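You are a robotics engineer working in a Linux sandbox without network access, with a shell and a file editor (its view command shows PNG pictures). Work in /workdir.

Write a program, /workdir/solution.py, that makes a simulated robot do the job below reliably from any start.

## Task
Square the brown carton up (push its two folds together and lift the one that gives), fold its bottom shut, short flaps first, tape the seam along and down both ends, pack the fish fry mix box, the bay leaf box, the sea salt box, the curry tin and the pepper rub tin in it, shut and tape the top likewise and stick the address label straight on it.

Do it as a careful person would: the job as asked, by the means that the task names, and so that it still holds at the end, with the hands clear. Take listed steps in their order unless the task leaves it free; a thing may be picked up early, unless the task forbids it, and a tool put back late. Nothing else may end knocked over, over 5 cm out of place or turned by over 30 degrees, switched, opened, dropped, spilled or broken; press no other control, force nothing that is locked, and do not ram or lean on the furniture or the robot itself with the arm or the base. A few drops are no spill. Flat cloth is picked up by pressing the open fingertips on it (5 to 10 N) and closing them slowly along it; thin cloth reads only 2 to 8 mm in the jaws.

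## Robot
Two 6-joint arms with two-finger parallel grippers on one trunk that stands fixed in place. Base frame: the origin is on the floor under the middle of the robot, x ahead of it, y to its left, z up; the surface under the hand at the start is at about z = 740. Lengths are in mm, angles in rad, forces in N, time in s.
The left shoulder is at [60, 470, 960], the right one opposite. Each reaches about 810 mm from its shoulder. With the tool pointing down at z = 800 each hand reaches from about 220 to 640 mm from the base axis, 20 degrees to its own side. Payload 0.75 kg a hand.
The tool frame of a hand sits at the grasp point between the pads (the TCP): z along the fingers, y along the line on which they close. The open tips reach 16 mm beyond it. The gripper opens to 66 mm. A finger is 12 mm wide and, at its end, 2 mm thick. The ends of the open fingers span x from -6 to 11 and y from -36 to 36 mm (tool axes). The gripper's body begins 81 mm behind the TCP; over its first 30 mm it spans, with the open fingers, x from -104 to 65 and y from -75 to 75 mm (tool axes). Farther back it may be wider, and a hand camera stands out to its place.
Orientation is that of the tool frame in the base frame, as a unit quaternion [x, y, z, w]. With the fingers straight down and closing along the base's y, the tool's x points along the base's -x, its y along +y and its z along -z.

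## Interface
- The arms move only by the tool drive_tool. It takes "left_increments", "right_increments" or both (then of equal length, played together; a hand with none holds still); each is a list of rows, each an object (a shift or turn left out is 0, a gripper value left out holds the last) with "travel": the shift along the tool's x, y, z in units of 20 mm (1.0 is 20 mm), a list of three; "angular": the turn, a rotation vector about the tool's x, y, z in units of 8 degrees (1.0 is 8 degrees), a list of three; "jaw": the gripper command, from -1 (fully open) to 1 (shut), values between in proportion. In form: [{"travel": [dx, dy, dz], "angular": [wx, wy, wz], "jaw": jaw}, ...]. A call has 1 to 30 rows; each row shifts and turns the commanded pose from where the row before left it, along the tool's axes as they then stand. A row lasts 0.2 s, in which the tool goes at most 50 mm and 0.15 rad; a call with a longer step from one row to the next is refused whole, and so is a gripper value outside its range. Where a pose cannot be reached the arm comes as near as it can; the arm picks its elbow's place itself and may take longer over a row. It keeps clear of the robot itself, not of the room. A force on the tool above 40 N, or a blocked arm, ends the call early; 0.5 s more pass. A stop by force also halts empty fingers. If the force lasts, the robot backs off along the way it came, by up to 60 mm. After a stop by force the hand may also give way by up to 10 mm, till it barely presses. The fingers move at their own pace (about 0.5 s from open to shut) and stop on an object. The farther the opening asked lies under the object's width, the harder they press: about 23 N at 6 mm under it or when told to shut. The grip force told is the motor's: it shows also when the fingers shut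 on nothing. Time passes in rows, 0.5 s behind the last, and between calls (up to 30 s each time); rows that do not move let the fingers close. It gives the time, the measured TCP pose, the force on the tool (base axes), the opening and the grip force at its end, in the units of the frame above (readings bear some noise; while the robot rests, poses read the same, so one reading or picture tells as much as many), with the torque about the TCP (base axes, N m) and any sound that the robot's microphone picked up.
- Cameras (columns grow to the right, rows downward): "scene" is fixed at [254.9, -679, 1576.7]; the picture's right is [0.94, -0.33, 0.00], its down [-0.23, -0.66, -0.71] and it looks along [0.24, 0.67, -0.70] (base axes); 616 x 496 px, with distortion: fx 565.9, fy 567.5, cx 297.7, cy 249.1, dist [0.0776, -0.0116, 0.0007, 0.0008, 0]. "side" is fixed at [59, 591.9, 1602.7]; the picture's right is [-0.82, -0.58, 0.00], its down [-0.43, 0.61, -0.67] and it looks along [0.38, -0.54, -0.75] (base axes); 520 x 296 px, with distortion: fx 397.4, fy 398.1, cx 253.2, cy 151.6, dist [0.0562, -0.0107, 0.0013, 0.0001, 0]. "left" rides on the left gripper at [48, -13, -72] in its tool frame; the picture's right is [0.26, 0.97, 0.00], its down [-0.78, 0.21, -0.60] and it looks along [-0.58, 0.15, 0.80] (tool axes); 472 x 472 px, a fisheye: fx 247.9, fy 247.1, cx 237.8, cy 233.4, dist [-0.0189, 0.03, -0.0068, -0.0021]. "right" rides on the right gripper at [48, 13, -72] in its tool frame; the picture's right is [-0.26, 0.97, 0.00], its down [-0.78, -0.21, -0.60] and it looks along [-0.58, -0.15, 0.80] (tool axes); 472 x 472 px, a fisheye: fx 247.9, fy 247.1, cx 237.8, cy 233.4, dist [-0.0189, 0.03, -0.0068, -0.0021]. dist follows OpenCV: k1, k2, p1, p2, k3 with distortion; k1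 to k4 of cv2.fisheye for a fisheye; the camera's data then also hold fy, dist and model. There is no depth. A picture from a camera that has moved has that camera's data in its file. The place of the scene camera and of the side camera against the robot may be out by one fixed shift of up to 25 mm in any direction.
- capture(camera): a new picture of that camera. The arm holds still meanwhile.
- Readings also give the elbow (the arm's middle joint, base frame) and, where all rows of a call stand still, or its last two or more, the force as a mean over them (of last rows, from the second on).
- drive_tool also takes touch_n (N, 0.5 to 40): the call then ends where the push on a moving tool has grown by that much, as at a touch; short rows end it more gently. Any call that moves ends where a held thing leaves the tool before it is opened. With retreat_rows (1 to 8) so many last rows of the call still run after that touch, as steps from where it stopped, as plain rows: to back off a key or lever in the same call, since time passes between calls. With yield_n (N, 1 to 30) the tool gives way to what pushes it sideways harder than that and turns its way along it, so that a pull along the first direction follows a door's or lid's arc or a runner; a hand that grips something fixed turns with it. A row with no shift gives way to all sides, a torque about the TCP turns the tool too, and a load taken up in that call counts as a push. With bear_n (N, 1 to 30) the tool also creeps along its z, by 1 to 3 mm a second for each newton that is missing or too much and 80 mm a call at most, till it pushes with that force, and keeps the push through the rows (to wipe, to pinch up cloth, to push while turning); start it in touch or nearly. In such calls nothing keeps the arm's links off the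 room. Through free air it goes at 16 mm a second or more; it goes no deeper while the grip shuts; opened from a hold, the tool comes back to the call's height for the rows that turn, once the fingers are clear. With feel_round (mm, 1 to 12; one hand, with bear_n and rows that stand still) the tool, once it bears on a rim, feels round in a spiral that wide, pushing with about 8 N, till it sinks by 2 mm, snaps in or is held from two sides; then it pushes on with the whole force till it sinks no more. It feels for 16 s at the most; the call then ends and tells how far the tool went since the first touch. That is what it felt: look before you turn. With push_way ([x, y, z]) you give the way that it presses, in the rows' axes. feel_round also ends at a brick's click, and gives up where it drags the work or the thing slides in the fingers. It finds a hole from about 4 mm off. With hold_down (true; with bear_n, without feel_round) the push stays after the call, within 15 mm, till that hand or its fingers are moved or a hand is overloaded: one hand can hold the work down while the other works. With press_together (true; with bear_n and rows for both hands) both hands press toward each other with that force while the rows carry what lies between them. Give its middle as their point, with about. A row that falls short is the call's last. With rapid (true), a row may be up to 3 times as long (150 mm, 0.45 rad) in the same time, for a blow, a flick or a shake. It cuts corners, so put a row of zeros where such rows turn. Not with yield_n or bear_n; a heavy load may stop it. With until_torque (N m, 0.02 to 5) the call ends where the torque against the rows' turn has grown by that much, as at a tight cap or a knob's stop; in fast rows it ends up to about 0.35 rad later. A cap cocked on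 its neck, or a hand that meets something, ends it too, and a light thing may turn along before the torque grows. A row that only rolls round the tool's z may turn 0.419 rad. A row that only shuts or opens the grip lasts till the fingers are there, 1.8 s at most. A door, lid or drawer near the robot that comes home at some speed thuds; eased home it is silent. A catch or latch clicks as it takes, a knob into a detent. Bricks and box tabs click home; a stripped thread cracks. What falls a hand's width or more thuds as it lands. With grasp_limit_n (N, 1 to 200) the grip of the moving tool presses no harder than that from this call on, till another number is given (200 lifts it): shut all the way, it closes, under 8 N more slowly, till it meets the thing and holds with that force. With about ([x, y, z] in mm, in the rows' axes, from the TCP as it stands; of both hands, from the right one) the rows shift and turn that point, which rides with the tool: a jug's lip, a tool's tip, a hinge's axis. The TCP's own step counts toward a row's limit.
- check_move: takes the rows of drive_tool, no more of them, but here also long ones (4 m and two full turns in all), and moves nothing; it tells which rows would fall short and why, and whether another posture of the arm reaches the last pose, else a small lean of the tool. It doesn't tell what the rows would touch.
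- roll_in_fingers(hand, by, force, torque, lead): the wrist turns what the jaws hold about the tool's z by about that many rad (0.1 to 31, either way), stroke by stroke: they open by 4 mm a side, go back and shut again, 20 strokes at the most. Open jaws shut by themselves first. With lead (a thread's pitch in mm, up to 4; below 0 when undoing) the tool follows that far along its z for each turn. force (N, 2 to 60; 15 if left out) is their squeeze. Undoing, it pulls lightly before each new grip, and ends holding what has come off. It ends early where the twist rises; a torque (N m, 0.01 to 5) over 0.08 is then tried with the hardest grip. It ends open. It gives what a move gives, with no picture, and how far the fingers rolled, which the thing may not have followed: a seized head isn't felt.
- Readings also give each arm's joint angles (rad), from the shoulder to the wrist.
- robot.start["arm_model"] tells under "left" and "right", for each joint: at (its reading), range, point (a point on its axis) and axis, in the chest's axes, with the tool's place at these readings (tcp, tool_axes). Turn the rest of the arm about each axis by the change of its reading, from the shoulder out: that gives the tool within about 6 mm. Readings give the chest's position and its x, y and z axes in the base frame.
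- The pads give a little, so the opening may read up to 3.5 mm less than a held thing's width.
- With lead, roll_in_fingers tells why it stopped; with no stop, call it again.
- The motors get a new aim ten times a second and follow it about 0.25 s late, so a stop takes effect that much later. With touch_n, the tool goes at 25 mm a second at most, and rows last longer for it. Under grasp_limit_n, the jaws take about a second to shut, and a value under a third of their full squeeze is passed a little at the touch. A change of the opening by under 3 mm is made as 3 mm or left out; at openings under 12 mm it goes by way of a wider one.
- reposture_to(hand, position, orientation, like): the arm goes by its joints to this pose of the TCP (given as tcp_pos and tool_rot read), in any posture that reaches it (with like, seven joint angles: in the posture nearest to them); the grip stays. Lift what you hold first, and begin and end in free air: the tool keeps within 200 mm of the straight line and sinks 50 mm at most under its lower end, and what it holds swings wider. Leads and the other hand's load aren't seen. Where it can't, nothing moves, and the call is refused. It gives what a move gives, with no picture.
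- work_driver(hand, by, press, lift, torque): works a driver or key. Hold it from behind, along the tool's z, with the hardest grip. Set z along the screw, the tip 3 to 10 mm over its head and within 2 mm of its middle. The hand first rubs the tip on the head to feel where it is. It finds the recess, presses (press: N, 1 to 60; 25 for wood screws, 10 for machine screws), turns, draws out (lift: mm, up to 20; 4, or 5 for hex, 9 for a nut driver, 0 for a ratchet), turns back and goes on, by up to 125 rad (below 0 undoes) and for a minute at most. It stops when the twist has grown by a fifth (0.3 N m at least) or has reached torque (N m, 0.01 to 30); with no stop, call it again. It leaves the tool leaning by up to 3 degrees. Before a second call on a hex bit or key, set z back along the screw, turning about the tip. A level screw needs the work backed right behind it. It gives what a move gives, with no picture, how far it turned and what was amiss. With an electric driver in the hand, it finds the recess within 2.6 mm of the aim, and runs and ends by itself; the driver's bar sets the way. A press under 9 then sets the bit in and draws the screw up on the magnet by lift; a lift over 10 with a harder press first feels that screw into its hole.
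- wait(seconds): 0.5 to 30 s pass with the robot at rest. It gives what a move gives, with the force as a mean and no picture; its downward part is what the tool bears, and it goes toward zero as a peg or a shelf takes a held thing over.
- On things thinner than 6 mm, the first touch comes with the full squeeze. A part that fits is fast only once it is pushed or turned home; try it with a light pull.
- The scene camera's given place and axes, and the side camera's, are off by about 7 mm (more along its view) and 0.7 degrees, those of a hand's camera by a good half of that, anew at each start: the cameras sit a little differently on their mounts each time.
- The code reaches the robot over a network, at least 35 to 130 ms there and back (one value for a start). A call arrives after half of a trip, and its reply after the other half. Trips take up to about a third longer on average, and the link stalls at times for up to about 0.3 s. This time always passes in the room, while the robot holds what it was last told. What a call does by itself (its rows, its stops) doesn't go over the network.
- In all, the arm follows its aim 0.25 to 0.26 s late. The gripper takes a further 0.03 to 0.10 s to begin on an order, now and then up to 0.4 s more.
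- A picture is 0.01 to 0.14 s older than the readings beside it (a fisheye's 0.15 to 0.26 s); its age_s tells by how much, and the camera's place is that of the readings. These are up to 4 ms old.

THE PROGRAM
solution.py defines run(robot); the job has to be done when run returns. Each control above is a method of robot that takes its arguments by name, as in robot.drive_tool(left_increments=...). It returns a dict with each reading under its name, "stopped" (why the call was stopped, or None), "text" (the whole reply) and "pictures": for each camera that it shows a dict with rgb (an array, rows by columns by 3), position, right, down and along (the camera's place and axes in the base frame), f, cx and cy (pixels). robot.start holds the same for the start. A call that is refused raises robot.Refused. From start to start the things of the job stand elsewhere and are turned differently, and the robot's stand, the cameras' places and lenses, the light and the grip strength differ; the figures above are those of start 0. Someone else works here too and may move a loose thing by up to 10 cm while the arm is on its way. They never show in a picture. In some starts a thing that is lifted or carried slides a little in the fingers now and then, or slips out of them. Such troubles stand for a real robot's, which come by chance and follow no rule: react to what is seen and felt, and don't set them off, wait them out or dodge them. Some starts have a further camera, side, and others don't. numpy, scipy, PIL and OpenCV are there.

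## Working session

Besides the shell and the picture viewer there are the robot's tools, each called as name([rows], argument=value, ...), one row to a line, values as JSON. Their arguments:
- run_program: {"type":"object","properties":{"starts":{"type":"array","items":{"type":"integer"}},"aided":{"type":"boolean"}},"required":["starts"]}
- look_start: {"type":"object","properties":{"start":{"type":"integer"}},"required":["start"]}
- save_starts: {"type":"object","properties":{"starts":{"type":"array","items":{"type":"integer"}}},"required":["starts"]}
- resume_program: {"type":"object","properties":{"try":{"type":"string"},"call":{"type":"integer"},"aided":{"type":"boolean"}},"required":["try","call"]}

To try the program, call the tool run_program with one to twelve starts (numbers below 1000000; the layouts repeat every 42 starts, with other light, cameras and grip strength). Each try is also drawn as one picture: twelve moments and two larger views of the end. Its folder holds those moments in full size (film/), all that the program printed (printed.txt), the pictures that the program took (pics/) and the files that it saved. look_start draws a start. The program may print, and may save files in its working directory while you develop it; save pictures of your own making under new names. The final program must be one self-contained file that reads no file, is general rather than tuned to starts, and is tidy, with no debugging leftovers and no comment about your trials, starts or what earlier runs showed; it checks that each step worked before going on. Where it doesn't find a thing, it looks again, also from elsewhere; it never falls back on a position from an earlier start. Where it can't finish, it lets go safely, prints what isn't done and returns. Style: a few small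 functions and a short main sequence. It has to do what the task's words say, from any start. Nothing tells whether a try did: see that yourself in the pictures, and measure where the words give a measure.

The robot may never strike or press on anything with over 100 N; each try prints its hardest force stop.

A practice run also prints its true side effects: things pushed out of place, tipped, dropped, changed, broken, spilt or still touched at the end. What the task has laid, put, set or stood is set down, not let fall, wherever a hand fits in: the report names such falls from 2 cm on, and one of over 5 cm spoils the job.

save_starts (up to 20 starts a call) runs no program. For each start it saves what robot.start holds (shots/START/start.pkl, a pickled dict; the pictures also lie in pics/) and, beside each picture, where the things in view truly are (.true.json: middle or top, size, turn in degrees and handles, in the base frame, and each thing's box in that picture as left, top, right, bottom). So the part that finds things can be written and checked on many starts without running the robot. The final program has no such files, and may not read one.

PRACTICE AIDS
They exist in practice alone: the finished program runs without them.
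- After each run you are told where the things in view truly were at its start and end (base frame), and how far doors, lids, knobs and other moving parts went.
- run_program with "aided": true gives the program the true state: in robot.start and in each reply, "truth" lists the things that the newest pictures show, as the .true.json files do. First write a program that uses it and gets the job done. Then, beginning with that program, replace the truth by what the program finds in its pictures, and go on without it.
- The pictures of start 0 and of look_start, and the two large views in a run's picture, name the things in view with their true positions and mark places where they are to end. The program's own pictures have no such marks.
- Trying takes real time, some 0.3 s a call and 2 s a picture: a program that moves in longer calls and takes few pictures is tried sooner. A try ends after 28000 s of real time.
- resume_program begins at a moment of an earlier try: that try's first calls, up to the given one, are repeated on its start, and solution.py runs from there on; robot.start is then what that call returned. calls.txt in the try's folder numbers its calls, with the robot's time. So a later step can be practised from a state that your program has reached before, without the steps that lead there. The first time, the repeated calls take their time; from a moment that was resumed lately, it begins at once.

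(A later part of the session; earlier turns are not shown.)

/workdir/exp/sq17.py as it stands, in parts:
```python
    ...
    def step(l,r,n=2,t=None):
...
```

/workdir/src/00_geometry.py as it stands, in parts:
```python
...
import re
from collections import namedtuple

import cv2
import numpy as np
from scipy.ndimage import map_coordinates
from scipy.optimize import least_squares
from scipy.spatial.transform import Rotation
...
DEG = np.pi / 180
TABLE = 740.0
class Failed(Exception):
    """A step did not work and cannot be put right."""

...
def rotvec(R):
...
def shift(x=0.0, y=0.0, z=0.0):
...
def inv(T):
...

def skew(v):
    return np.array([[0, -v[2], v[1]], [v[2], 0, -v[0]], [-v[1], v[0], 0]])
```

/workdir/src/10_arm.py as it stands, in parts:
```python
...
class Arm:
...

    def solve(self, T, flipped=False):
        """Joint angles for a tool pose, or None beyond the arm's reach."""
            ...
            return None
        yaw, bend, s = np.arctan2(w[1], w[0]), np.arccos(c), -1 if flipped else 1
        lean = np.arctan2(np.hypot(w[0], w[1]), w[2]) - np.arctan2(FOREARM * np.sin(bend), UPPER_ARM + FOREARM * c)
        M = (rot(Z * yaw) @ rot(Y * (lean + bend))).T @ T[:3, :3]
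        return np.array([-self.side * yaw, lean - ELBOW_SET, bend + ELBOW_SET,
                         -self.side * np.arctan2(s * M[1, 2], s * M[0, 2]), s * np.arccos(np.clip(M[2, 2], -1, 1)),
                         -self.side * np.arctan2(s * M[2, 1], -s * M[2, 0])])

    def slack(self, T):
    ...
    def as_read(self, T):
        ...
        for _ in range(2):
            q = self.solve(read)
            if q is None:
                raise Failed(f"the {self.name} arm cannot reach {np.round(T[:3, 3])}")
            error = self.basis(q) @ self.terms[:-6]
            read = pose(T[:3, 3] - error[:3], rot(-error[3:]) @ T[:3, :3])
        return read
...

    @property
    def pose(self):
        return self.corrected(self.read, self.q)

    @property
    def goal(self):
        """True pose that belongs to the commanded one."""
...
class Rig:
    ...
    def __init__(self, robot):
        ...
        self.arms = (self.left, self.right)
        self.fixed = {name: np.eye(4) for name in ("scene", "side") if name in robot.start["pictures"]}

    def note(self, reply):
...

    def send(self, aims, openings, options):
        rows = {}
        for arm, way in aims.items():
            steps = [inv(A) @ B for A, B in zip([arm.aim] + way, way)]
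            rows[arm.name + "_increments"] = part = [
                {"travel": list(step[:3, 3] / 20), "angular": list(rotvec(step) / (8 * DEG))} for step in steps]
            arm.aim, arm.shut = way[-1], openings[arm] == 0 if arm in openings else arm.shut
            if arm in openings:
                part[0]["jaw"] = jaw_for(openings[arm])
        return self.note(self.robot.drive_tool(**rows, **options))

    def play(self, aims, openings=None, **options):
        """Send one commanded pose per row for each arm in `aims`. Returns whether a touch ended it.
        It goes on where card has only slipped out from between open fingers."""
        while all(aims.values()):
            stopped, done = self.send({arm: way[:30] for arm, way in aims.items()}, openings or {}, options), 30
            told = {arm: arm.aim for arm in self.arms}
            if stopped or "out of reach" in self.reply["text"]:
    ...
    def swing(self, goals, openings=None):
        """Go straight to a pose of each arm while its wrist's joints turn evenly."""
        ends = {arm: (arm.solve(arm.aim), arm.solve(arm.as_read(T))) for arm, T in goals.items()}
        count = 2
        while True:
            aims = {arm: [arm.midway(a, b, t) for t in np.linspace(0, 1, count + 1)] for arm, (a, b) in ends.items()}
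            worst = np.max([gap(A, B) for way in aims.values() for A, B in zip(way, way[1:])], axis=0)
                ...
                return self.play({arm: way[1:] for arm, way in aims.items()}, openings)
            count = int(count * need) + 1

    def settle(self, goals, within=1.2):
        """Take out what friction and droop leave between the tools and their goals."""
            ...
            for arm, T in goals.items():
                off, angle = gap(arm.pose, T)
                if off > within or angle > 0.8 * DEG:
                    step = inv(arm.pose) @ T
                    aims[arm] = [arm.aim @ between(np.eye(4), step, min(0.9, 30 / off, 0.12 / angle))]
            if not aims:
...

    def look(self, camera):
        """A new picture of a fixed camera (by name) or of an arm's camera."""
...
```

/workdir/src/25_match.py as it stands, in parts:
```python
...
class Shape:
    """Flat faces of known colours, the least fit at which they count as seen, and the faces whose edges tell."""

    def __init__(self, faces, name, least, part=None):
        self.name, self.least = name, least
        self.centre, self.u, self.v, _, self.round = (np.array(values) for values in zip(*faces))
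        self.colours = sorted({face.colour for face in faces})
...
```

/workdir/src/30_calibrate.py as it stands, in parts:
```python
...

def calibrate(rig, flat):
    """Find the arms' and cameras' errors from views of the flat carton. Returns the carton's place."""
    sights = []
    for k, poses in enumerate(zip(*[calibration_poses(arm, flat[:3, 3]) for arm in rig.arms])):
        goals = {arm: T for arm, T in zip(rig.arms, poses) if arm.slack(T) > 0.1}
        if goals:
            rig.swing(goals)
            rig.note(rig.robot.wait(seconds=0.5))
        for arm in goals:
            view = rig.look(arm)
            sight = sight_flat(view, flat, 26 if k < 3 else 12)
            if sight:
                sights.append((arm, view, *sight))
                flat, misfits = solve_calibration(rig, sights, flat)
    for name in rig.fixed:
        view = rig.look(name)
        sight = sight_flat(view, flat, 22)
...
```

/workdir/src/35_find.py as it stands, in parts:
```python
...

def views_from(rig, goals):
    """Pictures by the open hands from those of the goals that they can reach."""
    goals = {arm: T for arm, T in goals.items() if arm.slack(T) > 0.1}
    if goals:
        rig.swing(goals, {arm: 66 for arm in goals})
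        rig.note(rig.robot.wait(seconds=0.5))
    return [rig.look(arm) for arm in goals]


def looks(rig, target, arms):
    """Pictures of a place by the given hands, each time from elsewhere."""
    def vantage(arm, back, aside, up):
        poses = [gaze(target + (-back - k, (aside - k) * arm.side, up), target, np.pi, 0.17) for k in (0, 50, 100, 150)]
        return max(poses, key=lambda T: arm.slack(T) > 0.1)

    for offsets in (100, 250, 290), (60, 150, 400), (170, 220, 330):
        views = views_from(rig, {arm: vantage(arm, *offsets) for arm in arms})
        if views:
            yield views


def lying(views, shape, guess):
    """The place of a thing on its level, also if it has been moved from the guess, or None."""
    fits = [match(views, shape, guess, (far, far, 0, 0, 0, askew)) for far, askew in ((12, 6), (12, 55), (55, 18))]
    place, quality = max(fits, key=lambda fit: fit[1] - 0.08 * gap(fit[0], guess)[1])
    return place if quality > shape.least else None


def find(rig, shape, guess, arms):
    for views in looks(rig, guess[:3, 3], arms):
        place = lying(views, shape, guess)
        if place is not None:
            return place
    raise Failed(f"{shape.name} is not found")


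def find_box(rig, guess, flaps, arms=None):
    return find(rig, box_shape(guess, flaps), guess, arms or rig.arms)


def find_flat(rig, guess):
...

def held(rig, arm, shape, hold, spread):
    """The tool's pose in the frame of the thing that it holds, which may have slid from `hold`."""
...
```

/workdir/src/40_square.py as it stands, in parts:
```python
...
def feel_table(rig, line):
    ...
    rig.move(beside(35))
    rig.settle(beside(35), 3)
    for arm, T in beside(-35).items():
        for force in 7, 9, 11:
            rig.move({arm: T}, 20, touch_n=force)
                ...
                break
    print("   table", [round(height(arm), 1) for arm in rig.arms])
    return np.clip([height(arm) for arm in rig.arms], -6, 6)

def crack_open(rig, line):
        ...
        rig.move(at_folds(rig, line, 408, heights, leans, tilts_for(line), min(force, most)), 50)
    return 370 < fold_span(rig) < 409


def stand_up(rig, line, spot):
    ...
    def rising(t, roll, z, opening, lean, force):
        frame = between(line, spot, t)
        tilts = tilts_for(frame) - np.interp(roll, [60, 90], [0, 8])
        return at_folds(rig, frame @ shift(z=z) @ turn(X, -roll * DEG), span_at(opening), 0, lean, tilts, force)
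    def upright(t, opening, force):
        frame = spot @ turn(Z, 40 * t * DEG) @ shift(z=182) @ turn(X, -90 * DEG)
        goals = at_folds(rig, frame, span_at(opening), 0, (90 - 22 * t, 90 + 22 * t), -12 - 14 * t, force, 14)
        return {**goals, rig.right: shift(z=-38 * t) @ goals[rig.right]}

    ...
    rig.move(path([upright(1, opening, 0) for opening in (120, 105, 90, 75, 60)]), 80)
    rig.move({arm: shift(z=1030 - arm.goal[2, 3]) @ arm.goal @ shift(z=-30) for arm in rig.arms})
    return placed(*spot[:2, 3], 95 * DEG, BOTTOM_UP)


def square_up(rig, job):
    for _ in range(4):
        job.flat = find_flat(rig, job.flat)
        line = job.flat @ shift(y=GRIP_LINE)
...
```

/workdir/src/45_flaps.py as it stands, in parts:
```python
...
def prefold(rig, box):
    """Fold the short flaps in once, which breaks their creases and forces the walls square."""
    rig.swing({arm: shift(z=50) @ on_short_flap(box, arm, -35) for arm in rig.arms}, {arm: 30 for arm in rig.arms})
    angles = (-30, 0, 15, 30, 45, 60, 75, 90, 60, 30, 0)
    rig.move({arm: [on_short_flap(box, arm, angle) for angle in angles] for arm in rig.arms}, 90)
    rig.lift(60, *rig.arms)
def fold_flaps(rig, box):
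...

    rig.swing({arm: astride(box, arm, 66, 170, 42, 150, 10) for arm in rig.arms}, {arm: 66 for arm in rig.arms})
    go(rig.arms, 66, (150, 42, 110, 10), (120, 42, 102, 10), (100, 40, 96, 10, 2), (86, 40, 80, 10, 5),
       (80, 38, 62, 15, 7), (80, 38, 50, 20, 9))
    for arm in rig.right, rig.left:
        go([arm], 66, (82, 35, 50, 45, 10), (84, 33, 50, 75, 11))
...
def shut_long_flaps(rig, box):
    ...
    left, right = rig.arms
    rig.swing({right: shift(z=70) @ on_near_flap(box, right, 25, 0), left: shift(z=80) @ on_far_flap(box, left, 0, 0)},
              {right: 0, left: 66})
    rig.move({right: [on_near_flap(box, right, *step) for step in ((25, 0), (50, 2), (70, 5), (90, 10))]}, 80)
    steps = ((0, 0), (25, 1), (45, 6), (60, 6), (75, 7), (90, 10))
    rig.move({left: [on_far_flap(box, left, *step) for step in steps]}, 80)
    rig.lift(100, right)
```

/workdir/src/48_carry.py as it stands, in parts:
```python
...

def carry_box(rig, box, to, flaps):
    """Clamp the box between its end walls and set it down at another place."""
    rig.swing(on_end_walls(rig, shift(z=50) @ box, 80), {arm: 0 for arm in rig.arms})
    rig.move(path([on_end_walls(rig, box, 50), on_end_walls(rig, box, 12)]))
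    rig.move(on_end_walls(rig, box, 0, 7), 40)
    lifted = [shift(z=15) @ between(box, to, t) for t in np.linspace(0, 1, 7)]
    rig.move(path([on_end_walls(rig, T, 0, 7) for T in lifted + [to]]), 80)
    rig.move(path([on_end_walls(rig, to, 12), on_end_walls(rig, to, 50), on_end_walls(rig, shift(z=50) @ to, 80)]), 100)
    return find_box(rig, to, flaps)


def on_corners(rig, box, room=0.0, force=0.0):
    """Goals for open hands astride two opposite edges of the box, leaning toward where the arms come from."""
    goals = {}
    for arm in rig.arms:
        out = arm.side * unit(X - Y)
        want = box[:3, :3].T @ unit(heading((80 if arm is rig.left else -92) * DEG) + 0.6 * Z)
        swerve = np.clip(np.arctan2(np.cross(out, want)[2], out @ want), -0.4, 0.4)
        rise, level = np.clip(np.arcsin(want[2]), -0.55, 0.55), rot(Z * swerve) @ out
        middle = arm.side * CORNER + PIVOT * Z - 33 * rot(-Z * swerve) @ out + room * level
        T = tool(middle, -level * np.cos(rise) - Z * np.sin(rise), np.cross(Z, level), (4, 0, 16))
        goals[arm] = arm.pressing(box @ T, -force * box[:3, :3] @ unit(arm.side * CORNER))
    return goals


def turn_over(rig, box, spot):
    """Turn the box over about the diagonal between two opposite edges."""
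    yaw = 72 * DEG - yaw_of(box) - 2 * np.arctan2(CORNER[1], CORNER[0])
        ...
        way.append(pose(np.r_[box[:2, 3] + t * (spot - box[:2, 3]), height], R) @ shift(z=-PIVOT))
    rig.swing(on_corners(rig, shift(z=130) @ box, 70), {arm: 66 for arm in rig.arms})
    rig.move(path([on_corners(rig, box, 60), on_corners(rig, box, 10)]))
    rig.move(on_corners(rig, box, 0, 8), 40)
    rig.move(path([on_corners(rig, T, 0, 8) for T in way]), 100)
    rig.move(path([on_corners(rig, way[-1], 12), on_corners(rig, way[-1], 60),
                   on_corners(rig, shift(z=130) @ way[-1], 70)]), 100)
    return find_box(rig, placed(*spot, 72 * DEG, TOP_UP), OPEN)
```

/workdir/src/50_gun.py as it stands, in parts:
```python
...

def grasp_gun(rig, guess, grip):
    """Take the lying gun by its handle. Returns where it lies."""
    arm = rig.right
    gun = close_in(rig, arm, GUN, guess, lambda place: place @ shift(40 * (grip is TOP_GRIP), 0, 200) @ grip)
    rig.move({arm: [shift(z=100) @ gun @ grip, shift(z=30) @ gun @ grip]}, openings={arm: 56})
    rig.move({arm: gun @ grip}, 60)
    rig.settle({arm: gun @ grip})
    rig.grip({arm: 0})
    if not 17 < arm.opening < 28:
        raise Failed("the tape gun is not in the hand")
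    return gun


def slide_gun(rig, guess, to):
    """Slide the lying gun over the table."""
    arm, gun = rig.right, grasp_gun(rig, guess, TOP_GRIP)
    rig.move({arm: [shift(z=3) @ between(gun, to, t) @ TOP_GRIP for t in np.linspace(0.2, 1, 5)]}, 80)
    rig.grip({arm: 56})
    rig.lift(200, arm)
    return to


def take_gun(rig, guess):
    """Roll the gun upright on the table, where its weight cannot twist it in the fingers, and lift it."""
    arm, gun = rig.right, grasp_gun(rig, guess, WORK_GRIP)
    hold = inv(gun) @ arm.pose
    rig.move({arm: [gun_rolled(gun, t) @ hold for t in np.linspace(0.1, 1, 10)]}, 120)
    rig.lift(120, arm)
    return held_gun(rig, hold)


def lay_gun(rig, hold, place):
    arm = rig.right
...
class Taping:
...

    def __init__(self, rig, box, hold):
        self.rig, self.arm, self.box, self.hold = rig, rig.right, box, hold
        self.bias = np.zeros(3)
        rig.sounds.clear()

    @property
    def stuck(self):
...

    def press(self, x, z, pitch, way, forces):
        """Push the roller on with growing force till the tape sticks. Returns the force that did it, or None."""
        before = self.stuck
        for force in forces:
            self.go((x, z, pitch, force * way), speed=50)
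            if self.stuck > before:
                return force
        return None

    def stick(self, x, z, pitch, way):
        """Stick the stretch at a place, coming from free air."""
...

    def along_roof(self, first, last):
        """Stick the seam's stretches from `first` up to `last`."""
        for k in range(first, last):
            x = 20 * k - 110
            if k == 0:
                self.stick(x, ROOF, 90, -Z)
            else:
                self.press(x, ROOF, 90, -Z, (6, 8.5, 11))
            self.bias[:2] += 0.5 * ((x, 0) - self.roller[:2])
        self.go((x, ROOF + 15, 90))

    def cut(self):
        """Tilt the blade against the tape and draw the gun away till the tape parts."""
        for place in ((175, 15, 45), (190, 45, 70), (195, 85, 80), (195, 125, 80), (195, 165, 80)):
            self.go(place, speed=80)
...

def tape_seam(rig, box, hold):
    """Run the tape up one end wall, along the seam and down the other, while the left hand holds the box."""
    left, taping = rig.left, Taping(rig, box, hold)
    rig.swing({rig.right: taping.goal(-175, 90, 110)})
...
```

resume_program(try="095_start103", call=57, aided=true)

```text
start 103: the program ran to its end; ended at 149 s after 49 calls; force stops 0; side effects: parcel gun was pushed out of place; picture: runs/097_start103/film.png
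truly, at the start (base frame, mm): brown carton middle [343.0, 149.0, 742.0], turned -67.0 degrees; fish fry mix box middle [622.0, 418.0, 772.0], turned -88.0 degrees; brown carton inside top [302.0, 131.0, 828.0], turned -67.0 degrees; bay leaf box middle [523.0, 469.0, 767.0], turned -88.0 degrees; sea salt box middle [426.0, 368.0, 769.0], turned -88.0 degrees; curry tin middle [521.0, 364.0, 772.0], turned -91.0 degrees; pepper rub tin middle [428.0, 473.0, 772.0], turned -91.0 degrees; address label middle [651.0, -309.0, 815.0], turned -94.0 degrees; brown carton back bottom flap middle [324.0, -44.0, 752.0], turned to 0.0 degrees (shut 90.0, open 0.0); brown carton right bottom flap middle [342.0, -75.0, 745.0], turned to -0.0 degrees (shut 90.0, open 0.0); brown carton front bottom flap middle [257.0, 112.0, 742.0], turned to 0.0 degrees (shut 90.0, open 0.0); brown carton back wall middle [411.0, -7.0, 752.0], turned to 178.0 degrees (shut 90.0, open 0.0); brown carton left bottom flap middle [247.0, 146.0, 749.0], turned to 0.0 degrees (shut 90.0, open 0.0); brown carton left wall middle [330.0, 181.0, 749.0], turned to 2.0 degrees (shut 90.0, open 0.0); brown carton back top flap middle [497.0, 30.0, 752.0], turned to 0.0 degrees (shut 90.0, open 0.0); brown carton front top flap middle [430.0, 186.0, 742.0], turned to 0.0 degrees (shut 90.0, open 0.0)
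truly, at the end (base frame, mm): brown carton middle [325.0, -105.0, 876.0], turned -85.0 degrees; fish fry mix box middle [622.0, 418.0, 772.0], turned -88.0 degrees; brown carton inside top [411.0, -98.0, 921.0], turned -85.0 degrees; bay leaf box middle [523.0, 469.0, 767.0], turned -88.0 degrees; sea salt box middle [426.0, 368.0, 769.0], turned -88.0 degrees; curry tin middle [521.0, 364.0, 772.0], turned -91.0 degrees; pepper rub tin middle [428.0, 473.0, 772.0], turned -91.0 degrees; address label middle [651.0, -309.0, 815.0], turned -94.0 degrees; brown carton left bottom flap middle [401.0, 24.0, 966.0], turned to 0.1 degrees (shut 90.0, open 0.0); brown carton right bottom flap middle [421.0, -219.0, 966.0], turned to -0.0 degrees (shut 90.0, open 0.0); brown carton front bottom flap middle [325.0, -105.0, 970.0], turned to -0.0 degrees (shut 90.0, open 0.0); brown carton left wall middle [401.0, 24.0, 876.0], turned to 90.2 degrees (shut 90.0, open 0.0); brown carton right wall middle [421.0, -219.0, 876.0], turned to 90.2 degrees (shut 90.0, open 0.0); brown carton back bottom flap middle [498.0, -90.0, 970.0], turned to 0.0 degrees (shut 90.0, open 0.0); brown carton back wall middle [498.0, -90.0, 876.0], turned to 89.8 degrees (shut 90.0, open 0.0); brown carton left top flap middle [401.0, 25.0, 787.0], turned to -1.0 degrees (shut 90.0, open 0.0)
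truly, parts that move: brown carton back bottom flap turns from 90 (shut) to 0 (open) degrees: 0 at the start, 0 to 0 on the way, 0 at the end; brown carton right bottom flap turns from 90 (shut) to 0 (open) degrees: -0 at the start, -0 to -0 on the way, -0 at the end; brown carton front bottom flap turns from 90 (shut) to 0 (open) degrees: 0 at the start, 0 to 0 on the way, -0 at the end; brown carton back wall turns from 90 (shut) to 0 (open) degrees: 178 at the start, 46.5 to 178 on the way, 89.8 at the end; brown carton left bottom flap turns from 90 (shut) to 0 (open) degrees: 0 at the start, -2.9 to 0.1 on the way, 0.1 at the end; brown carton left wall turns from 90 (shut) to 0 (open) degrees: 2 at the start, 2 to 133.5 on the way, 90.2 at the end; brown carton back top flap turns from 90 (shut) to 0 (open) degrees: 0 at the start, 0 to 0.1 on the way, 0.1 at the end; brown carton front top flap turns from 90 (shut) to 0 (open) degrees: 0 at the start, 0 to 0.5 on the way, 0.5 at the end
```

```bash
cd /workdir; tools/last.sh | tail -n +8
```

```text
77 w34 r4 p0 b7/9 z 74/83 span 388 lag [[10, 3, 16], [-5, -4, 5]]
78 w41 r3 p0 b7/9 z 122/130 span 381 lag [[5, 0, 6], [-3, -4, -4]]
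79 w48 r2 p1 b8/11 z 151/152 span 372 lag [[2, -3, 0], [-1, 1, -3]]
80 w49 r26 p-2 b25/10 z 161/169 span 372 lag [[3, 1, 14], [-4, 2, 6]]
81 w52 r55 p-7 b54/9 z 180/186 span 369 lag [[4, 0, 11], [-6, 0, 4]]
82 w55 r76 p-8 b59/10 z 189/192 span 363 lag [[5, -2, 2], [-5, -1, -2]]
83 w57 r77 p-8 b58/9 z 189/186 span 357 lag [[5, -3, -2], [-4, 0, -1]]

84 w59 r79 p-7 b57/11 z 190/182 span 354 lag [[3, -9, -6], [-4, -5, 1]]
85 w61 r75 p-8 b58/8 z 184/180 span 351 lag [[2, -9, 0], [-5, -1, -4]]
86 w62 r77 p-9 b58/4 z 186/173 span 349 lag [[3, -12, -1], [-7, -1, -5]]
87 w66 r77 p-11 b58/-7 z 185/163 span 344 lag [[1, -7, 0], [-8, 1, -3]]
88 w72 r76 p-14 b58/-22 z 184/155 span 336 lag [[-1, -6, 2], [-7, 1, -2]]
89 w77 r75 p-16 b58/-33 z 182/148 span 333 lag [[-1, -5, 4], [-8, 4, -3]]

90 w77 r75 p-16 b57/-33 z 181/148 span 332 lag [[4, -5, 3], [-8, 3, -3]]
91 w86 r77 p-17 b56/-39 z 183/140 span 316 lag [[3, -4, 2], [-13, 2, 5]]
92 w97 r81 p-16 b50/-32 z 181/137 span 289 lag [[2, -4, 4], [-9, 2, 8]]
93 w105 r87 p-12 b45/-8 z 181/138 span 265 lag [[1, -3, 3], [-9, 2, 7]]
94 w113 r90 p-11 b44/-1 z 180/137 span 242 lag [[2, -2, 4], [-9, 2, 8]]
95 w123 r90 p-11 b44/2 z 180/138 span 216 lag [[2, -3, 4], [-9, 1, 8]]
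96 w133 r90 p-12 b44/3 z 180/139 span 191 lag [[3, -2, 4], [-9, 0, 6]]

97 w121 r90 p-7 b34/9 z 171/146 span 220 lag [[-3, -4, 11], [2, 2, -2]]
98 w105 r90 p-5 b35/11 z 171/147 span 260 lag [[-2, -5, 11], [3, -1, -2]]
99 w90 r90 p-5 b37/12 z 173/148 span 298 lag [[-1, -4, 9], [5, -1, -3]]
100 w90 r90 p-5 b38/11 z 174/147 span 332 lag [[-1, -4, 8], [4, 0, -2]]
101 w90 r90 p-4 b38/11 z 174/147 span 360 lag [[-2, -3, 8], [4, 1, -3]]

106 box (407 -100 95)->(400 -95 92) q[0.59, 0.57, 0.59] err [-6 6 -2] C [319, -107.9, 876] -85.0 90 LTF=-1 LW=90
== CHECKPOINT end call 106 t 148.6
min slack {'views_fromL': (0.11, 102), 'stand_upL': (0.07, 101)}
```

```bash
cd /workdir; cp -r src src_bak_097; python3 - <<'EOF'
exec(open('/workdir/tools/ed.py').read())
# ---- geometry / arm
sub('00_geometry.py','from collections import namedtuple\n','from collections import namedtuple\nfrom contextlib import suppress\nfrom itertools import takewhile\nfrom types import SimpleNamespace\n')
sub('00_geometry.py','from scipy.ndimage import map_coordinates\n','')
sub('00_geometry.py','"""A step did not work and cannot be put right."""','"""A step did not work."""')
sub('00_geometry.py','def skew(v):','''def near(A, B, distance, degrees):
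    return bool(np.all(np.less(gap(A, B), (distance, degrees * DEG))))


def skew(v):''')
sub('10_arm.py','''        self.fixed = {name: np.eye(4) for name in ("scene", "side") if name in robot.start["pictures"]}
''','')
cut('10_arm.py','    def look(self, camera):',None,'''    def look(self, arm):
        return View(self.robot.capture(camera=arm.name)["pictures"][arm.name]).on(arm)

    def back_off(self):
        """Set down what a hand holds, and take the hands back and up."""
        for arm in self.arms:
            with suppress(Failed):
                if arm.holding:
                    self.lift(TABLE + 20 - arm.goal[2, 3], arm, speed=25, touch_n=8)
            with suppress(Failed):
                self.grip({arm: 66} if arm.holding else {arm: arm.opening + 1})
                way = [shift(z=z) @ arm.goal @ shift(z=-40) for z in np.linspace(0, max(1040 - arm.goal[2, 3], 0), 6)]
                self.move({arm: list(takewhile(lambda T: arm.slack(T) > 0, way))}, 100)
''')
sub('10_arm.py','''    @property
    def goal(self):''','''    @property
    def holding(self):
        return self.shut and self.opening > 10

    @property
    def goal(self):''')
cut('10_arm.py','    def send(self','    def play(self','''    def send(self, aims, openings, options):
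        rows = {}
        for arm, way in aims.items():
            steps = [inv(A) @ B for A, B in zip([arm.aim] + way, way)]
            rows[arm.name + "_increments"] = part = [
                {"travel": list(step[:3, 3] / 20), "angular": list(rotvec(step) / (8 * DEG))} for step in steps]
            if arm in openings:
                part[0]["jaw"] = jaw_for(openings[arm])
        try:
            reply = self.robot.drive_tool(**rows, **options)
        except self.robot.Refused as refusal:
            raise Failed(str(refusal))
        for arm, way in aims.items():
            arm.aim, arm.shut = way[-1], openings[arm] == 0 if arm in openings else arm.shut
        return self.note(reply)

''')
sub('10_arm.py','''        ends = {arm: (arm.solve(arm.aim), arm.solve(arm.as_read(T))) for arm, T in goals.items()}
''','''        ends = {arm: (arm.joints(arm.aim), arm.joints(arm.as_read(T))) for arm, T in goals.items()}
''')
sub('10_arm.py','''    def solve(self, T, flipped=False):''','''    def solve(self, T):''')
sub('10_arm.py','''        yaw, bend, s = np.arctan2(w[1], w[0]), np.arccos(c), -1 if flipped else 1
''','''        yaw, bend = np.arctan2(w[1], w[0]), np.arccos(c)
''')
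sub('10_arm.py','''                         -self.side * np.arctan2(s * M[1, 2], s * M[0, 2]), s * np.arccos(np.clip(M[2, 2], -1, 1)),
                         -self.side * np.arctan2(s * M[2, 1], -s * M[2, 0])])
''','''                         -self.side * np.arctan2(M[1, 2], M[0, 2]), np.arccos(np.clip(M[2, 2], -1, 1)),
                         -self.side * np.arctan2(M[2, 1], -M[2, 0])])

    def joints(self, T):
        q = self.solve(T)
        if q is None:
            raise Failed(f"the {self.name} arm cannot reach {np.round(T[:3, 3])}")
        return q
''')
sub('10_arm.py','''            q = self.solve(read)
            if q is None:
                raise Failed(f"the {self.name} arm cannot reach {np.round(T[:3, 3])}")
            error = self.basis(q) @ self.terms[:-6]
''','''            error = self.basis(self.joints(read)) @ self.terms[:-6]
''')
sub('10_arm.py','''                off, angle = gap(arm.pose, T)
''','''                off, angle = gap(arm.pose, T)
                if off > 26:
                    raise Failed(f"the {arm.name} hand is held back")
''')
sub('10_arm.py','min(0.9, 30 / off, 0.12 / angle)','min(0.9, 0.12 / angle)')
sub('10_arm.py','''        count = 2
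        while True:
''','''        count = 2
        while count < 200:
''')
sub('10_arm.py','''            count = int(count * need) + 1
''','''            count = int(count * need) + 1
        raise Failed("an arm finds no smooth way")
''')
# ---- calibration
cut('30_calibrate.py','def calibrate(',None,'''def calibrate(rig, flat):
    """Find the arms' and cameras' errors from views of the flat carton. Returns the carton's place."""
    sights, misfits = [], []
    for k, poses in enumerate(zip(*[calibration_poses(arm, flat[:3, 3]) for arm in rig.arms])):
        for arm, view in views_from(rig, dict(zip(rig.arms, poses))).items():
            sight = sight_flat(view, flat, 26 if k < 3 else 12)
            if sight:
                sights.append((arm, view, *sight))
                flat, misfits = solve_calibration(rig, sights, flat)
    print("   sights", [sum(sight[0] is arm for sight in sights) for arm in rig.arms], np.sort(misfits)[-3:].round(1))
    if min(sum(sight[0] is arm for sight in sights) for arm in rig.arms) < 5 or max(misfits) > 4:
        for arm in rig.arms:
            arm.terms = 0 * arm.terms
        raise Failed("the views of the flat carton do not agree")
    return flat
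''')
# ---- matching
sub('25_match.py','''    def __init__(self, faces, name, least, part=None):
        self.name, self.least = name, least
''','''    def __init__(self, faces, name, least, part=None, turned=True):
        self.name, self.least, self.turned = name, least, turned
''')
sub('25_match.py','''"""Flat faces of known colours, the least fit at which they count as seen, and the faces whose edges tell."""''','''"""Flat faces of known colours, the least fit at which they count as seen, the faces whose edges tell,
    and whether it shows how the thing is turned."""''')
# ---- finding
cut('35_find.py','def views_from(','def held(','''def views_from(rig, goals):
    """Pictures by the open hands from those of the goals that they can reach."""
    goals = {arm: T for arm, T in goals.items() if arm.slack(T) > 0.1}
    if goals:
        rig.swing(goals, {arm: 66 for arm in goals})
        rig.note(rig.robot.wait(seconds=0.5))
    return {arm: rig.look(arm) for arm in goals}


def looks(rig, target, arms):
    """Pictures of a place by the given hands, each time from elsewhere."""
    def vantage(arm, back, aside, up):
        poses = [gaze(target + (-back - k, (aside - k) * arm.side, up), target, np.pi, 0.17) for k in (0, 50, 100, 150)]
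        return max(poses, key=lambda T: arm.slack(T) > 0.1)

    for offsets in (100, 250, 290), (60, 150, 400), (170, 220, 330):
        views = views_from(rig, {arm: vantage(arm, *offsets) for arm in arms})
        if views:
            yield list(views.values())


def lying(views, shape, guess):
    """The place of a thing on its level, also if it has been moved from the guess, or None."""
    fits = [match(views, shape, guess, (far, far, 0, 0, 0, askew * shape.turned))
            for far, askew in ((12, 6), (20, 55), (55, 18))]
    place, quality = max(fits, key=lambda fit: fit[1] - 0.08 * gap(fit[0], guess)[1])
    return place if quality > shape.least else None


def find(rig, shape, guess, arms):
    for views in looks(rig, guess[:3, 3], arms):
        place = lying(views, shape, guess)
        if place is not None:
            return place
    raise Failed(f"{shape.name} is not found")


def find_box(rig, guess, flaps, arms=None):
    return find(rig, box_shape(guess, flaps), guess, arms or rig.arms)


def check_flaps(rig, guess, flaps, raised, arms):
    """Find the box, whose flaps must fit clearly better than with either long one standing at `raised`."""
    def fit(angles):
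        places = np.array([box @ shift(*offset) for offset in RANDOM.normal(0, 3, (60, 3))])
        return fit_of(views, box_shape(box, angles, range(4, 8)), places, 2).max()

    for views in looks(rig, guess[:3, 3], arms):
        box = lying(views, box_shape(guess, flaps), guess)
        if box is not None:
            ratio = max(fit((*flaps[:2], raised, flaps[3])), fit((*flaps[:3], raised))) / fit(flaps)
            print("   flaps", flaps, round(ratio, 2))
            if ratio < 0.92:
                return box
    raise Failed("the flaps are not down")


def find_flat(rig, guess):
    """Each camera is fitted on its own, so this works before the calibration too."""
    for views in looks(rig, guess[:3, 3], rig.arms):
        places = []
        for view in views:
            sight = sight_flat(view, match([view], FLAT, guess, (70, 70, 0, 0, 0, 18))[0], 26)
            if sight:
                T = view.T @ inv(sight[0])
                places.append([*view.on_level(view.project(T[:3, 3]), TABLE)[0, :2], yaw_of(T)])
        if places:
            return placed(*np.mean(places, axis=0))
    raise Failed("the flat carton is not found")


def check_still(rig, shape, place, arms):
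    """Look from where the hands are whether a thing has been moved while they were on their way."""
    views = [rig.look(arm) for arm in arms]
    here, quality = match(views, shape, place, (4, 4, 0, 0, 0, 2))
    seen, better = match(views, shape, place, (50, 50, 0, 0, 0, 12))
    print("   still", shape.name, round(quality, 2), round(better, 2), round(gap(seen, place)[0]))
    if better > max(1.3 * quality, shape.least) and not near(seen, place, 18, 8):
        raise Failed(f"{shape.name} has been moved")


def reach_box(rig, box, flaps, goals, openings):
    """Take the hands through goals that end close to the box."""
    rig.swing(goals[0], openings)
    rig.move(path(goals))
    check_still(rig, box_shape(box, flaps), box, goals[0])


def close_in(rig, arm, shape, guess, far, close, opening=66):
    """Look at a thing from `far` and from `close` (tool poses in its frame), and follow it if it has been moved."""
    for _ in range(4):
        place = lying(list(views_from(rig, {arm: guess @ far}).values()), shape, guess)
        if place is not None and near(place, guess, 25, 25):
            rig.move({arm: place @ close}, openings={arm: opening})
            rig.settle({arm: place @ close}, 2)
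            guess, place = place, lying([rig.look(arm)], shape, place)
            if place is not None and near(place, guess, 12, 8):
                return place
            rig.move({arm: guess @ far})
        guess = find(rig, shape, guess, [arm]) if place is None else place
    raise Failed(f"{shape.name} is not where it was seen")


''')
# ---- squaring
sub('40_square.py','''        frame = between(line, spot, t)
        tilts''','''        frame = between(line, spot @ shift(y=-25), t)
        tilts''')
sub('40_square.py','''        frame = spot @ turn(Z, 40 * t * DEG) @ shift(z=182) @ turn(X, -90 * DEG)''','''        frame = spot @ shift(0, 25 * t - 25, 182) @ turn(Z, 40 * t * DEG) @ turn(X, -90 * DEG)''')
sub('40_square.py','shift(z=-38 * t)','shift(z=-26 * t)')
sub('40_square.py','shift(z=1030 - arm.goal[2, 3])','shift(z=1020 - arm.goal[2, 3])')
sub('40_square.py','''    rig.settle(beside(35), 3)
''','''    rig.settle(beside(35), 3)
    check_still(rig, FLAT, line @ shift(y=-GRIP_LINE), rig.arms)
''')
sub('40_square.py','''    print("   table", [round(height(arm), 1) for arm in rig.arms])
''','')
sub('40_square.py','''    return 370 < fold_span(rig) < 409
''','''    if not 370 < fold_span(rig) < 409:
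        rig.move(path([at_folds(rig, line, span, z, 18, tilts_for(line)) for span, z in ((400, 16), (425, 20), (425, 120))]), 80)
        raise Failed("the carton has not opened")
''')
cut('40_square.py','\n\ndef square_up(',None,'')
sub('40_square.py','''    return placed(*spot[:2, 3], 95 * DEG, BOTTOM_UP)
''','')
# ---- flaps
sub('45_flaps.py','''    rig.swing({arm: shift(z=50) @ on_short_flap(box, arm, -35) for arm in rig.arms}, {arm: 30 for arm in rig.arms})
    angles = (-30, 0, 15, 30, 45, 60, 75, 90, 60, 30, 0)
''','''    way = [{arm: shift(z=z) @ on_short_flap(box, arm, -33) for arm in rig.arms} for z in (50, 0)]
    reach_box(rig, box, OPEN, way, {arm: 30 for arm in rig.arms})
    angles = (0, 15, 30, 45, 60, 75, 90, 60, 30, 0)
''')
sub('45_flaps.py','''    rig.swing({arm: astride(box, arm, 66, 170, 42, 150, 10) for arm in rig.arms}, {arm: 66 for arm in rig.arms})
    go(rig.arms, 66, (150, 42, 110, 10), (120, 42, 102, 10), (100, 40, 96, 10, 2), (86, 40, 80, 10, 5),
       (80, 38, 62, 15, 7), (80, 38, 50, 20, 9))
''','''    way = [{arm: astride(box, arm, 66, x, 42, z, 10) for arm in rig.arms} for x, z in ((170, 150), (150, 110))]
    reach_box(rig, box, CREASED, way, {arm: 66 for arm in rig.arms})
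    go(rig.arms, 66, (120, 42, 102, 10), (100, 40, 96, 10, 2), (86, 40, 80, 10, 5), (80, 38, 62, 15, 7), (80, 38, 50, 20, 9))
''')
sub('45_flaps.py','''    rig.swing({right: shift(z=70) @ on_near_flap(box, right, 25, 0), left: shift(z=80) @ on_far_flap(box, left, 0, 0)},
              {right: 0, left: 66})
    rig.move({right: [on_near_flap(box, right, *step) for step in ((25, 0), (50, 2), (70, 5), (90, 10))]}, 80)
    steps = ((0, 0), (25, 1), (45, 6), (60, 6), (75, 7), (90, 10))
''','''    way = [{right: shift(z=z) @ on_near_flap(box, right, 15, 0), left: shift(z=z) @ on_far_flap(box, left, 0, 0)} for z in (75, 0)]
    reach_box(rig, box, FOLDED, way, {right: 0, left: 66})
    rig.move({right: [on_near_flap(box, right, *step) for step in ((30, 0), (50, 2), (70, 5), (90, 10))]}, 80)
    steps = ((25, 1), (45, 6), (60, 6), (75, 7), (90, 10))
''')
# ---- carrying
cut('48_carry.py','def carry_box(','def on_corners(','''def carry_box(rig, box, to, flaps):
    """Clamp the box between its end walls, gently while no flaps brace it, and set it down at another place."""
    force = 4.5 if box[2, 3] > TOP_UP and flaps in (OPEN, CREASED) else 7
    way = [on_end_walls(rig, shift(z=50) @ box, 80), on_end_walls(rig, box, 50), on_end_walls(rig, box, 22)]
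    reach_box(rig, box, flaps, way, {arm: 0 for arm in rig.arms})
    rig.move(on_end_walls(rig, box, 0, force), 40)
    lifted = [shift(z=15) @ between(box, to, t) for t in np.linspace(0, 1, 7)]
    rig.move(path([on_end_walls(rig, T, 0, force) for T in lifted + [to]]), 80)
    rig.move(path([on_end_walls(rig, to, 12), on_end_walls(rig, to, 50), on_end_walls(rig, shift(z=50) @ to, 80)]), 100)


def place_box(rig, job, spot, flaps):
    """Find the box, and carry it to a spot unless it is about there."""
    for _ in range(3):
        job.box = find_box(rig, job.box, flaps)
        if near(job.box, spot, 28, 10):
            return job.box
        carry_box(rig, job.box, spot, flaps)
        job.box = spot
    raise Failed("the box does not get to its place")


''')
sub('48_carry.py','''def turn_over(rig, box, spot):
    """Turn the box over about the diagonal between two opposite edges."""''','''def roll_over(rig, box, spot):
    """Turn the box over about the diagonal between two opposite edges. Returns where it should then stand."""''')
sub('48_carry.py','''    rig.swing(on_corners(rig, shift(z=130) @ box, 70), {arm: 66 for arm in rig.arms})
    rig.move(path([on_corners(rig, box, 60), on_corners(rig, box, 10)]))
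    rig.move(on_corners(rig, box, 0, 8), 40)
''','''    start = [on_corners(rig, shift(z=130) @ box, 70), on_corners(rig, box, 60), on_corners(rig, box, 25)]
    reach_box(rig, box, SHUT, start, {arm: 66 for arm in rig.arms})
    rig.move(on_corners(rig, box, 0, 8), 40)
''')
sub('48_carry.py','    return find_box(rig, placed(*spot, 72 * DEG, TOP_UP), OPEN)','    return placed(*spot, 72 * DEG, TOP_UP)')
# ---- gun
cut('50_gun.py','def grasp_gun(','def take_gun(','''def grasp_gun(rig, guess, grip):
    """Take the lying gun by its handle. Returns where it lies."""
    arm = rig.right
    gun = close_in(rig, arm, GUN, guess, shift(40 * (grip is TOP_GRIP), 0, 200) @ grip, shift(z=60) @ grip, 56)
    rig.move({arm: gun @ grip}, 60)
    rig.settle({arm: gun @ grip})
    rig.grip({arm: 0})
    if not 17 < arm.opening < 28:
        raise Failed("the tape gun is not in the hand")
    return gun


def slide_gun(rig, gun, to):
    """Slide the grasped gun over the table and let it go."""
    arm = rig.right
    rig.move({arm: [shift(z=3) @ between(gun, to, t) @ TOP_GRIP for t in np.linspace(0.2, 1, 5)]}, 80)
    rig.grip({arm: 56})
    rig.lift(200, arm)


def place_gun(rig, job, spot):
    """Find the gun, and slide it to a spot unless it is about there."""
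    for _ in range(3):
        job.gun = find(rig, GUN, job.gun, [rig.right])
        if near(job.gun, spot, 25, 10):
            return
        slide_gun(rig, grasp_gun(rig, job.gun, TOP_GRIP), spot)
        job.gun = spot
    raise Failed("the tape gun does not get to its place")


''')
cut('50_gun.py','    def __init__(self, rig, box, hold):','    @property\n    def roller','''    def __init__(self, rig, box, hold):
        self.rig, self.arm, self.box, self.hold = rig, rig.right, box, hold
        self.bias = np.zeros(3)
        rig.sounds.clear()

''')
cut('50_gun.py','    def press(self','    def stick(self','''    def press(self, x, z, pitch, way, forces):
        """Push the roller on with growing force till one more stretch has been heard to stick."""
        for force in forces:
            self.go((x, z, pitch, force * way), speed=50)
            if "rip" in self.rig.sounds:
                self.rig.sounds.remove("rip")
                return True
        return False

''')
cut('50_gun.py','    def along_roof(self','    def cut(self','''    def along_roof(self, first, last):
        """Stick the seam's stretches from `first` up to `last`. Returns how many of them were not heard."""
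        silent = 0
        for x in 20 * np.arange(first, last) - 110:
            if x == -110:
                self.stick(x, ROOF, 90, -Z)
            else:
                silent += not self.press(x, ROOF, 90, -Z, (6, 8.5, 11))
            self.bias[:2] += 0.5 * ((x, 0) - self.roller[:2])
        self.rig.sounds.clear()
        self.go((x, ROOF + 15, 90))
        return silent

''')
cut('50_gun.py','\n\ndef tape_seam(',None,'''
    def leave(self):
        """Take the gun up and away from the box."""
        self.go((self.roller[0] * 0.8, 190, 85), (-100, 190, 90), speed=150)


def tape_seam(rig, box, taping):
    """Run the tape up one end wall, along the seam and down the other, while the left hand holds the box."""
    left = rig.left
    rig.swing({rig.right: taping.goal(-175, 90, 110)})
    taping.along_wall(-1, 110)
    taping.go((-146, 78, 100), speed=80)
    silent = taping.along_roof(0, 5)
    rig.lift(60, left, speed=60)
    rig.swing({left: shift(z=60) @ beside_seam(box, left, 0)}, {left: 0})
    rig.move({left: [shift(z=20) @ beside_seam(box, left, 0), beside_seam(box, left, 9)]}, 80)
    silent += taping.along_roof(5, 12)
    taping.go((135, 82, 60), (150, 65, 35), speed=80)
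    taping.along_wall(1, 35)
    taping.cut()
    print("   silent", silent)
    if silent > 3:
        raise Failed("the tape is not stuck all along the seam")
''')
EOF
```

```text
(no output)
```

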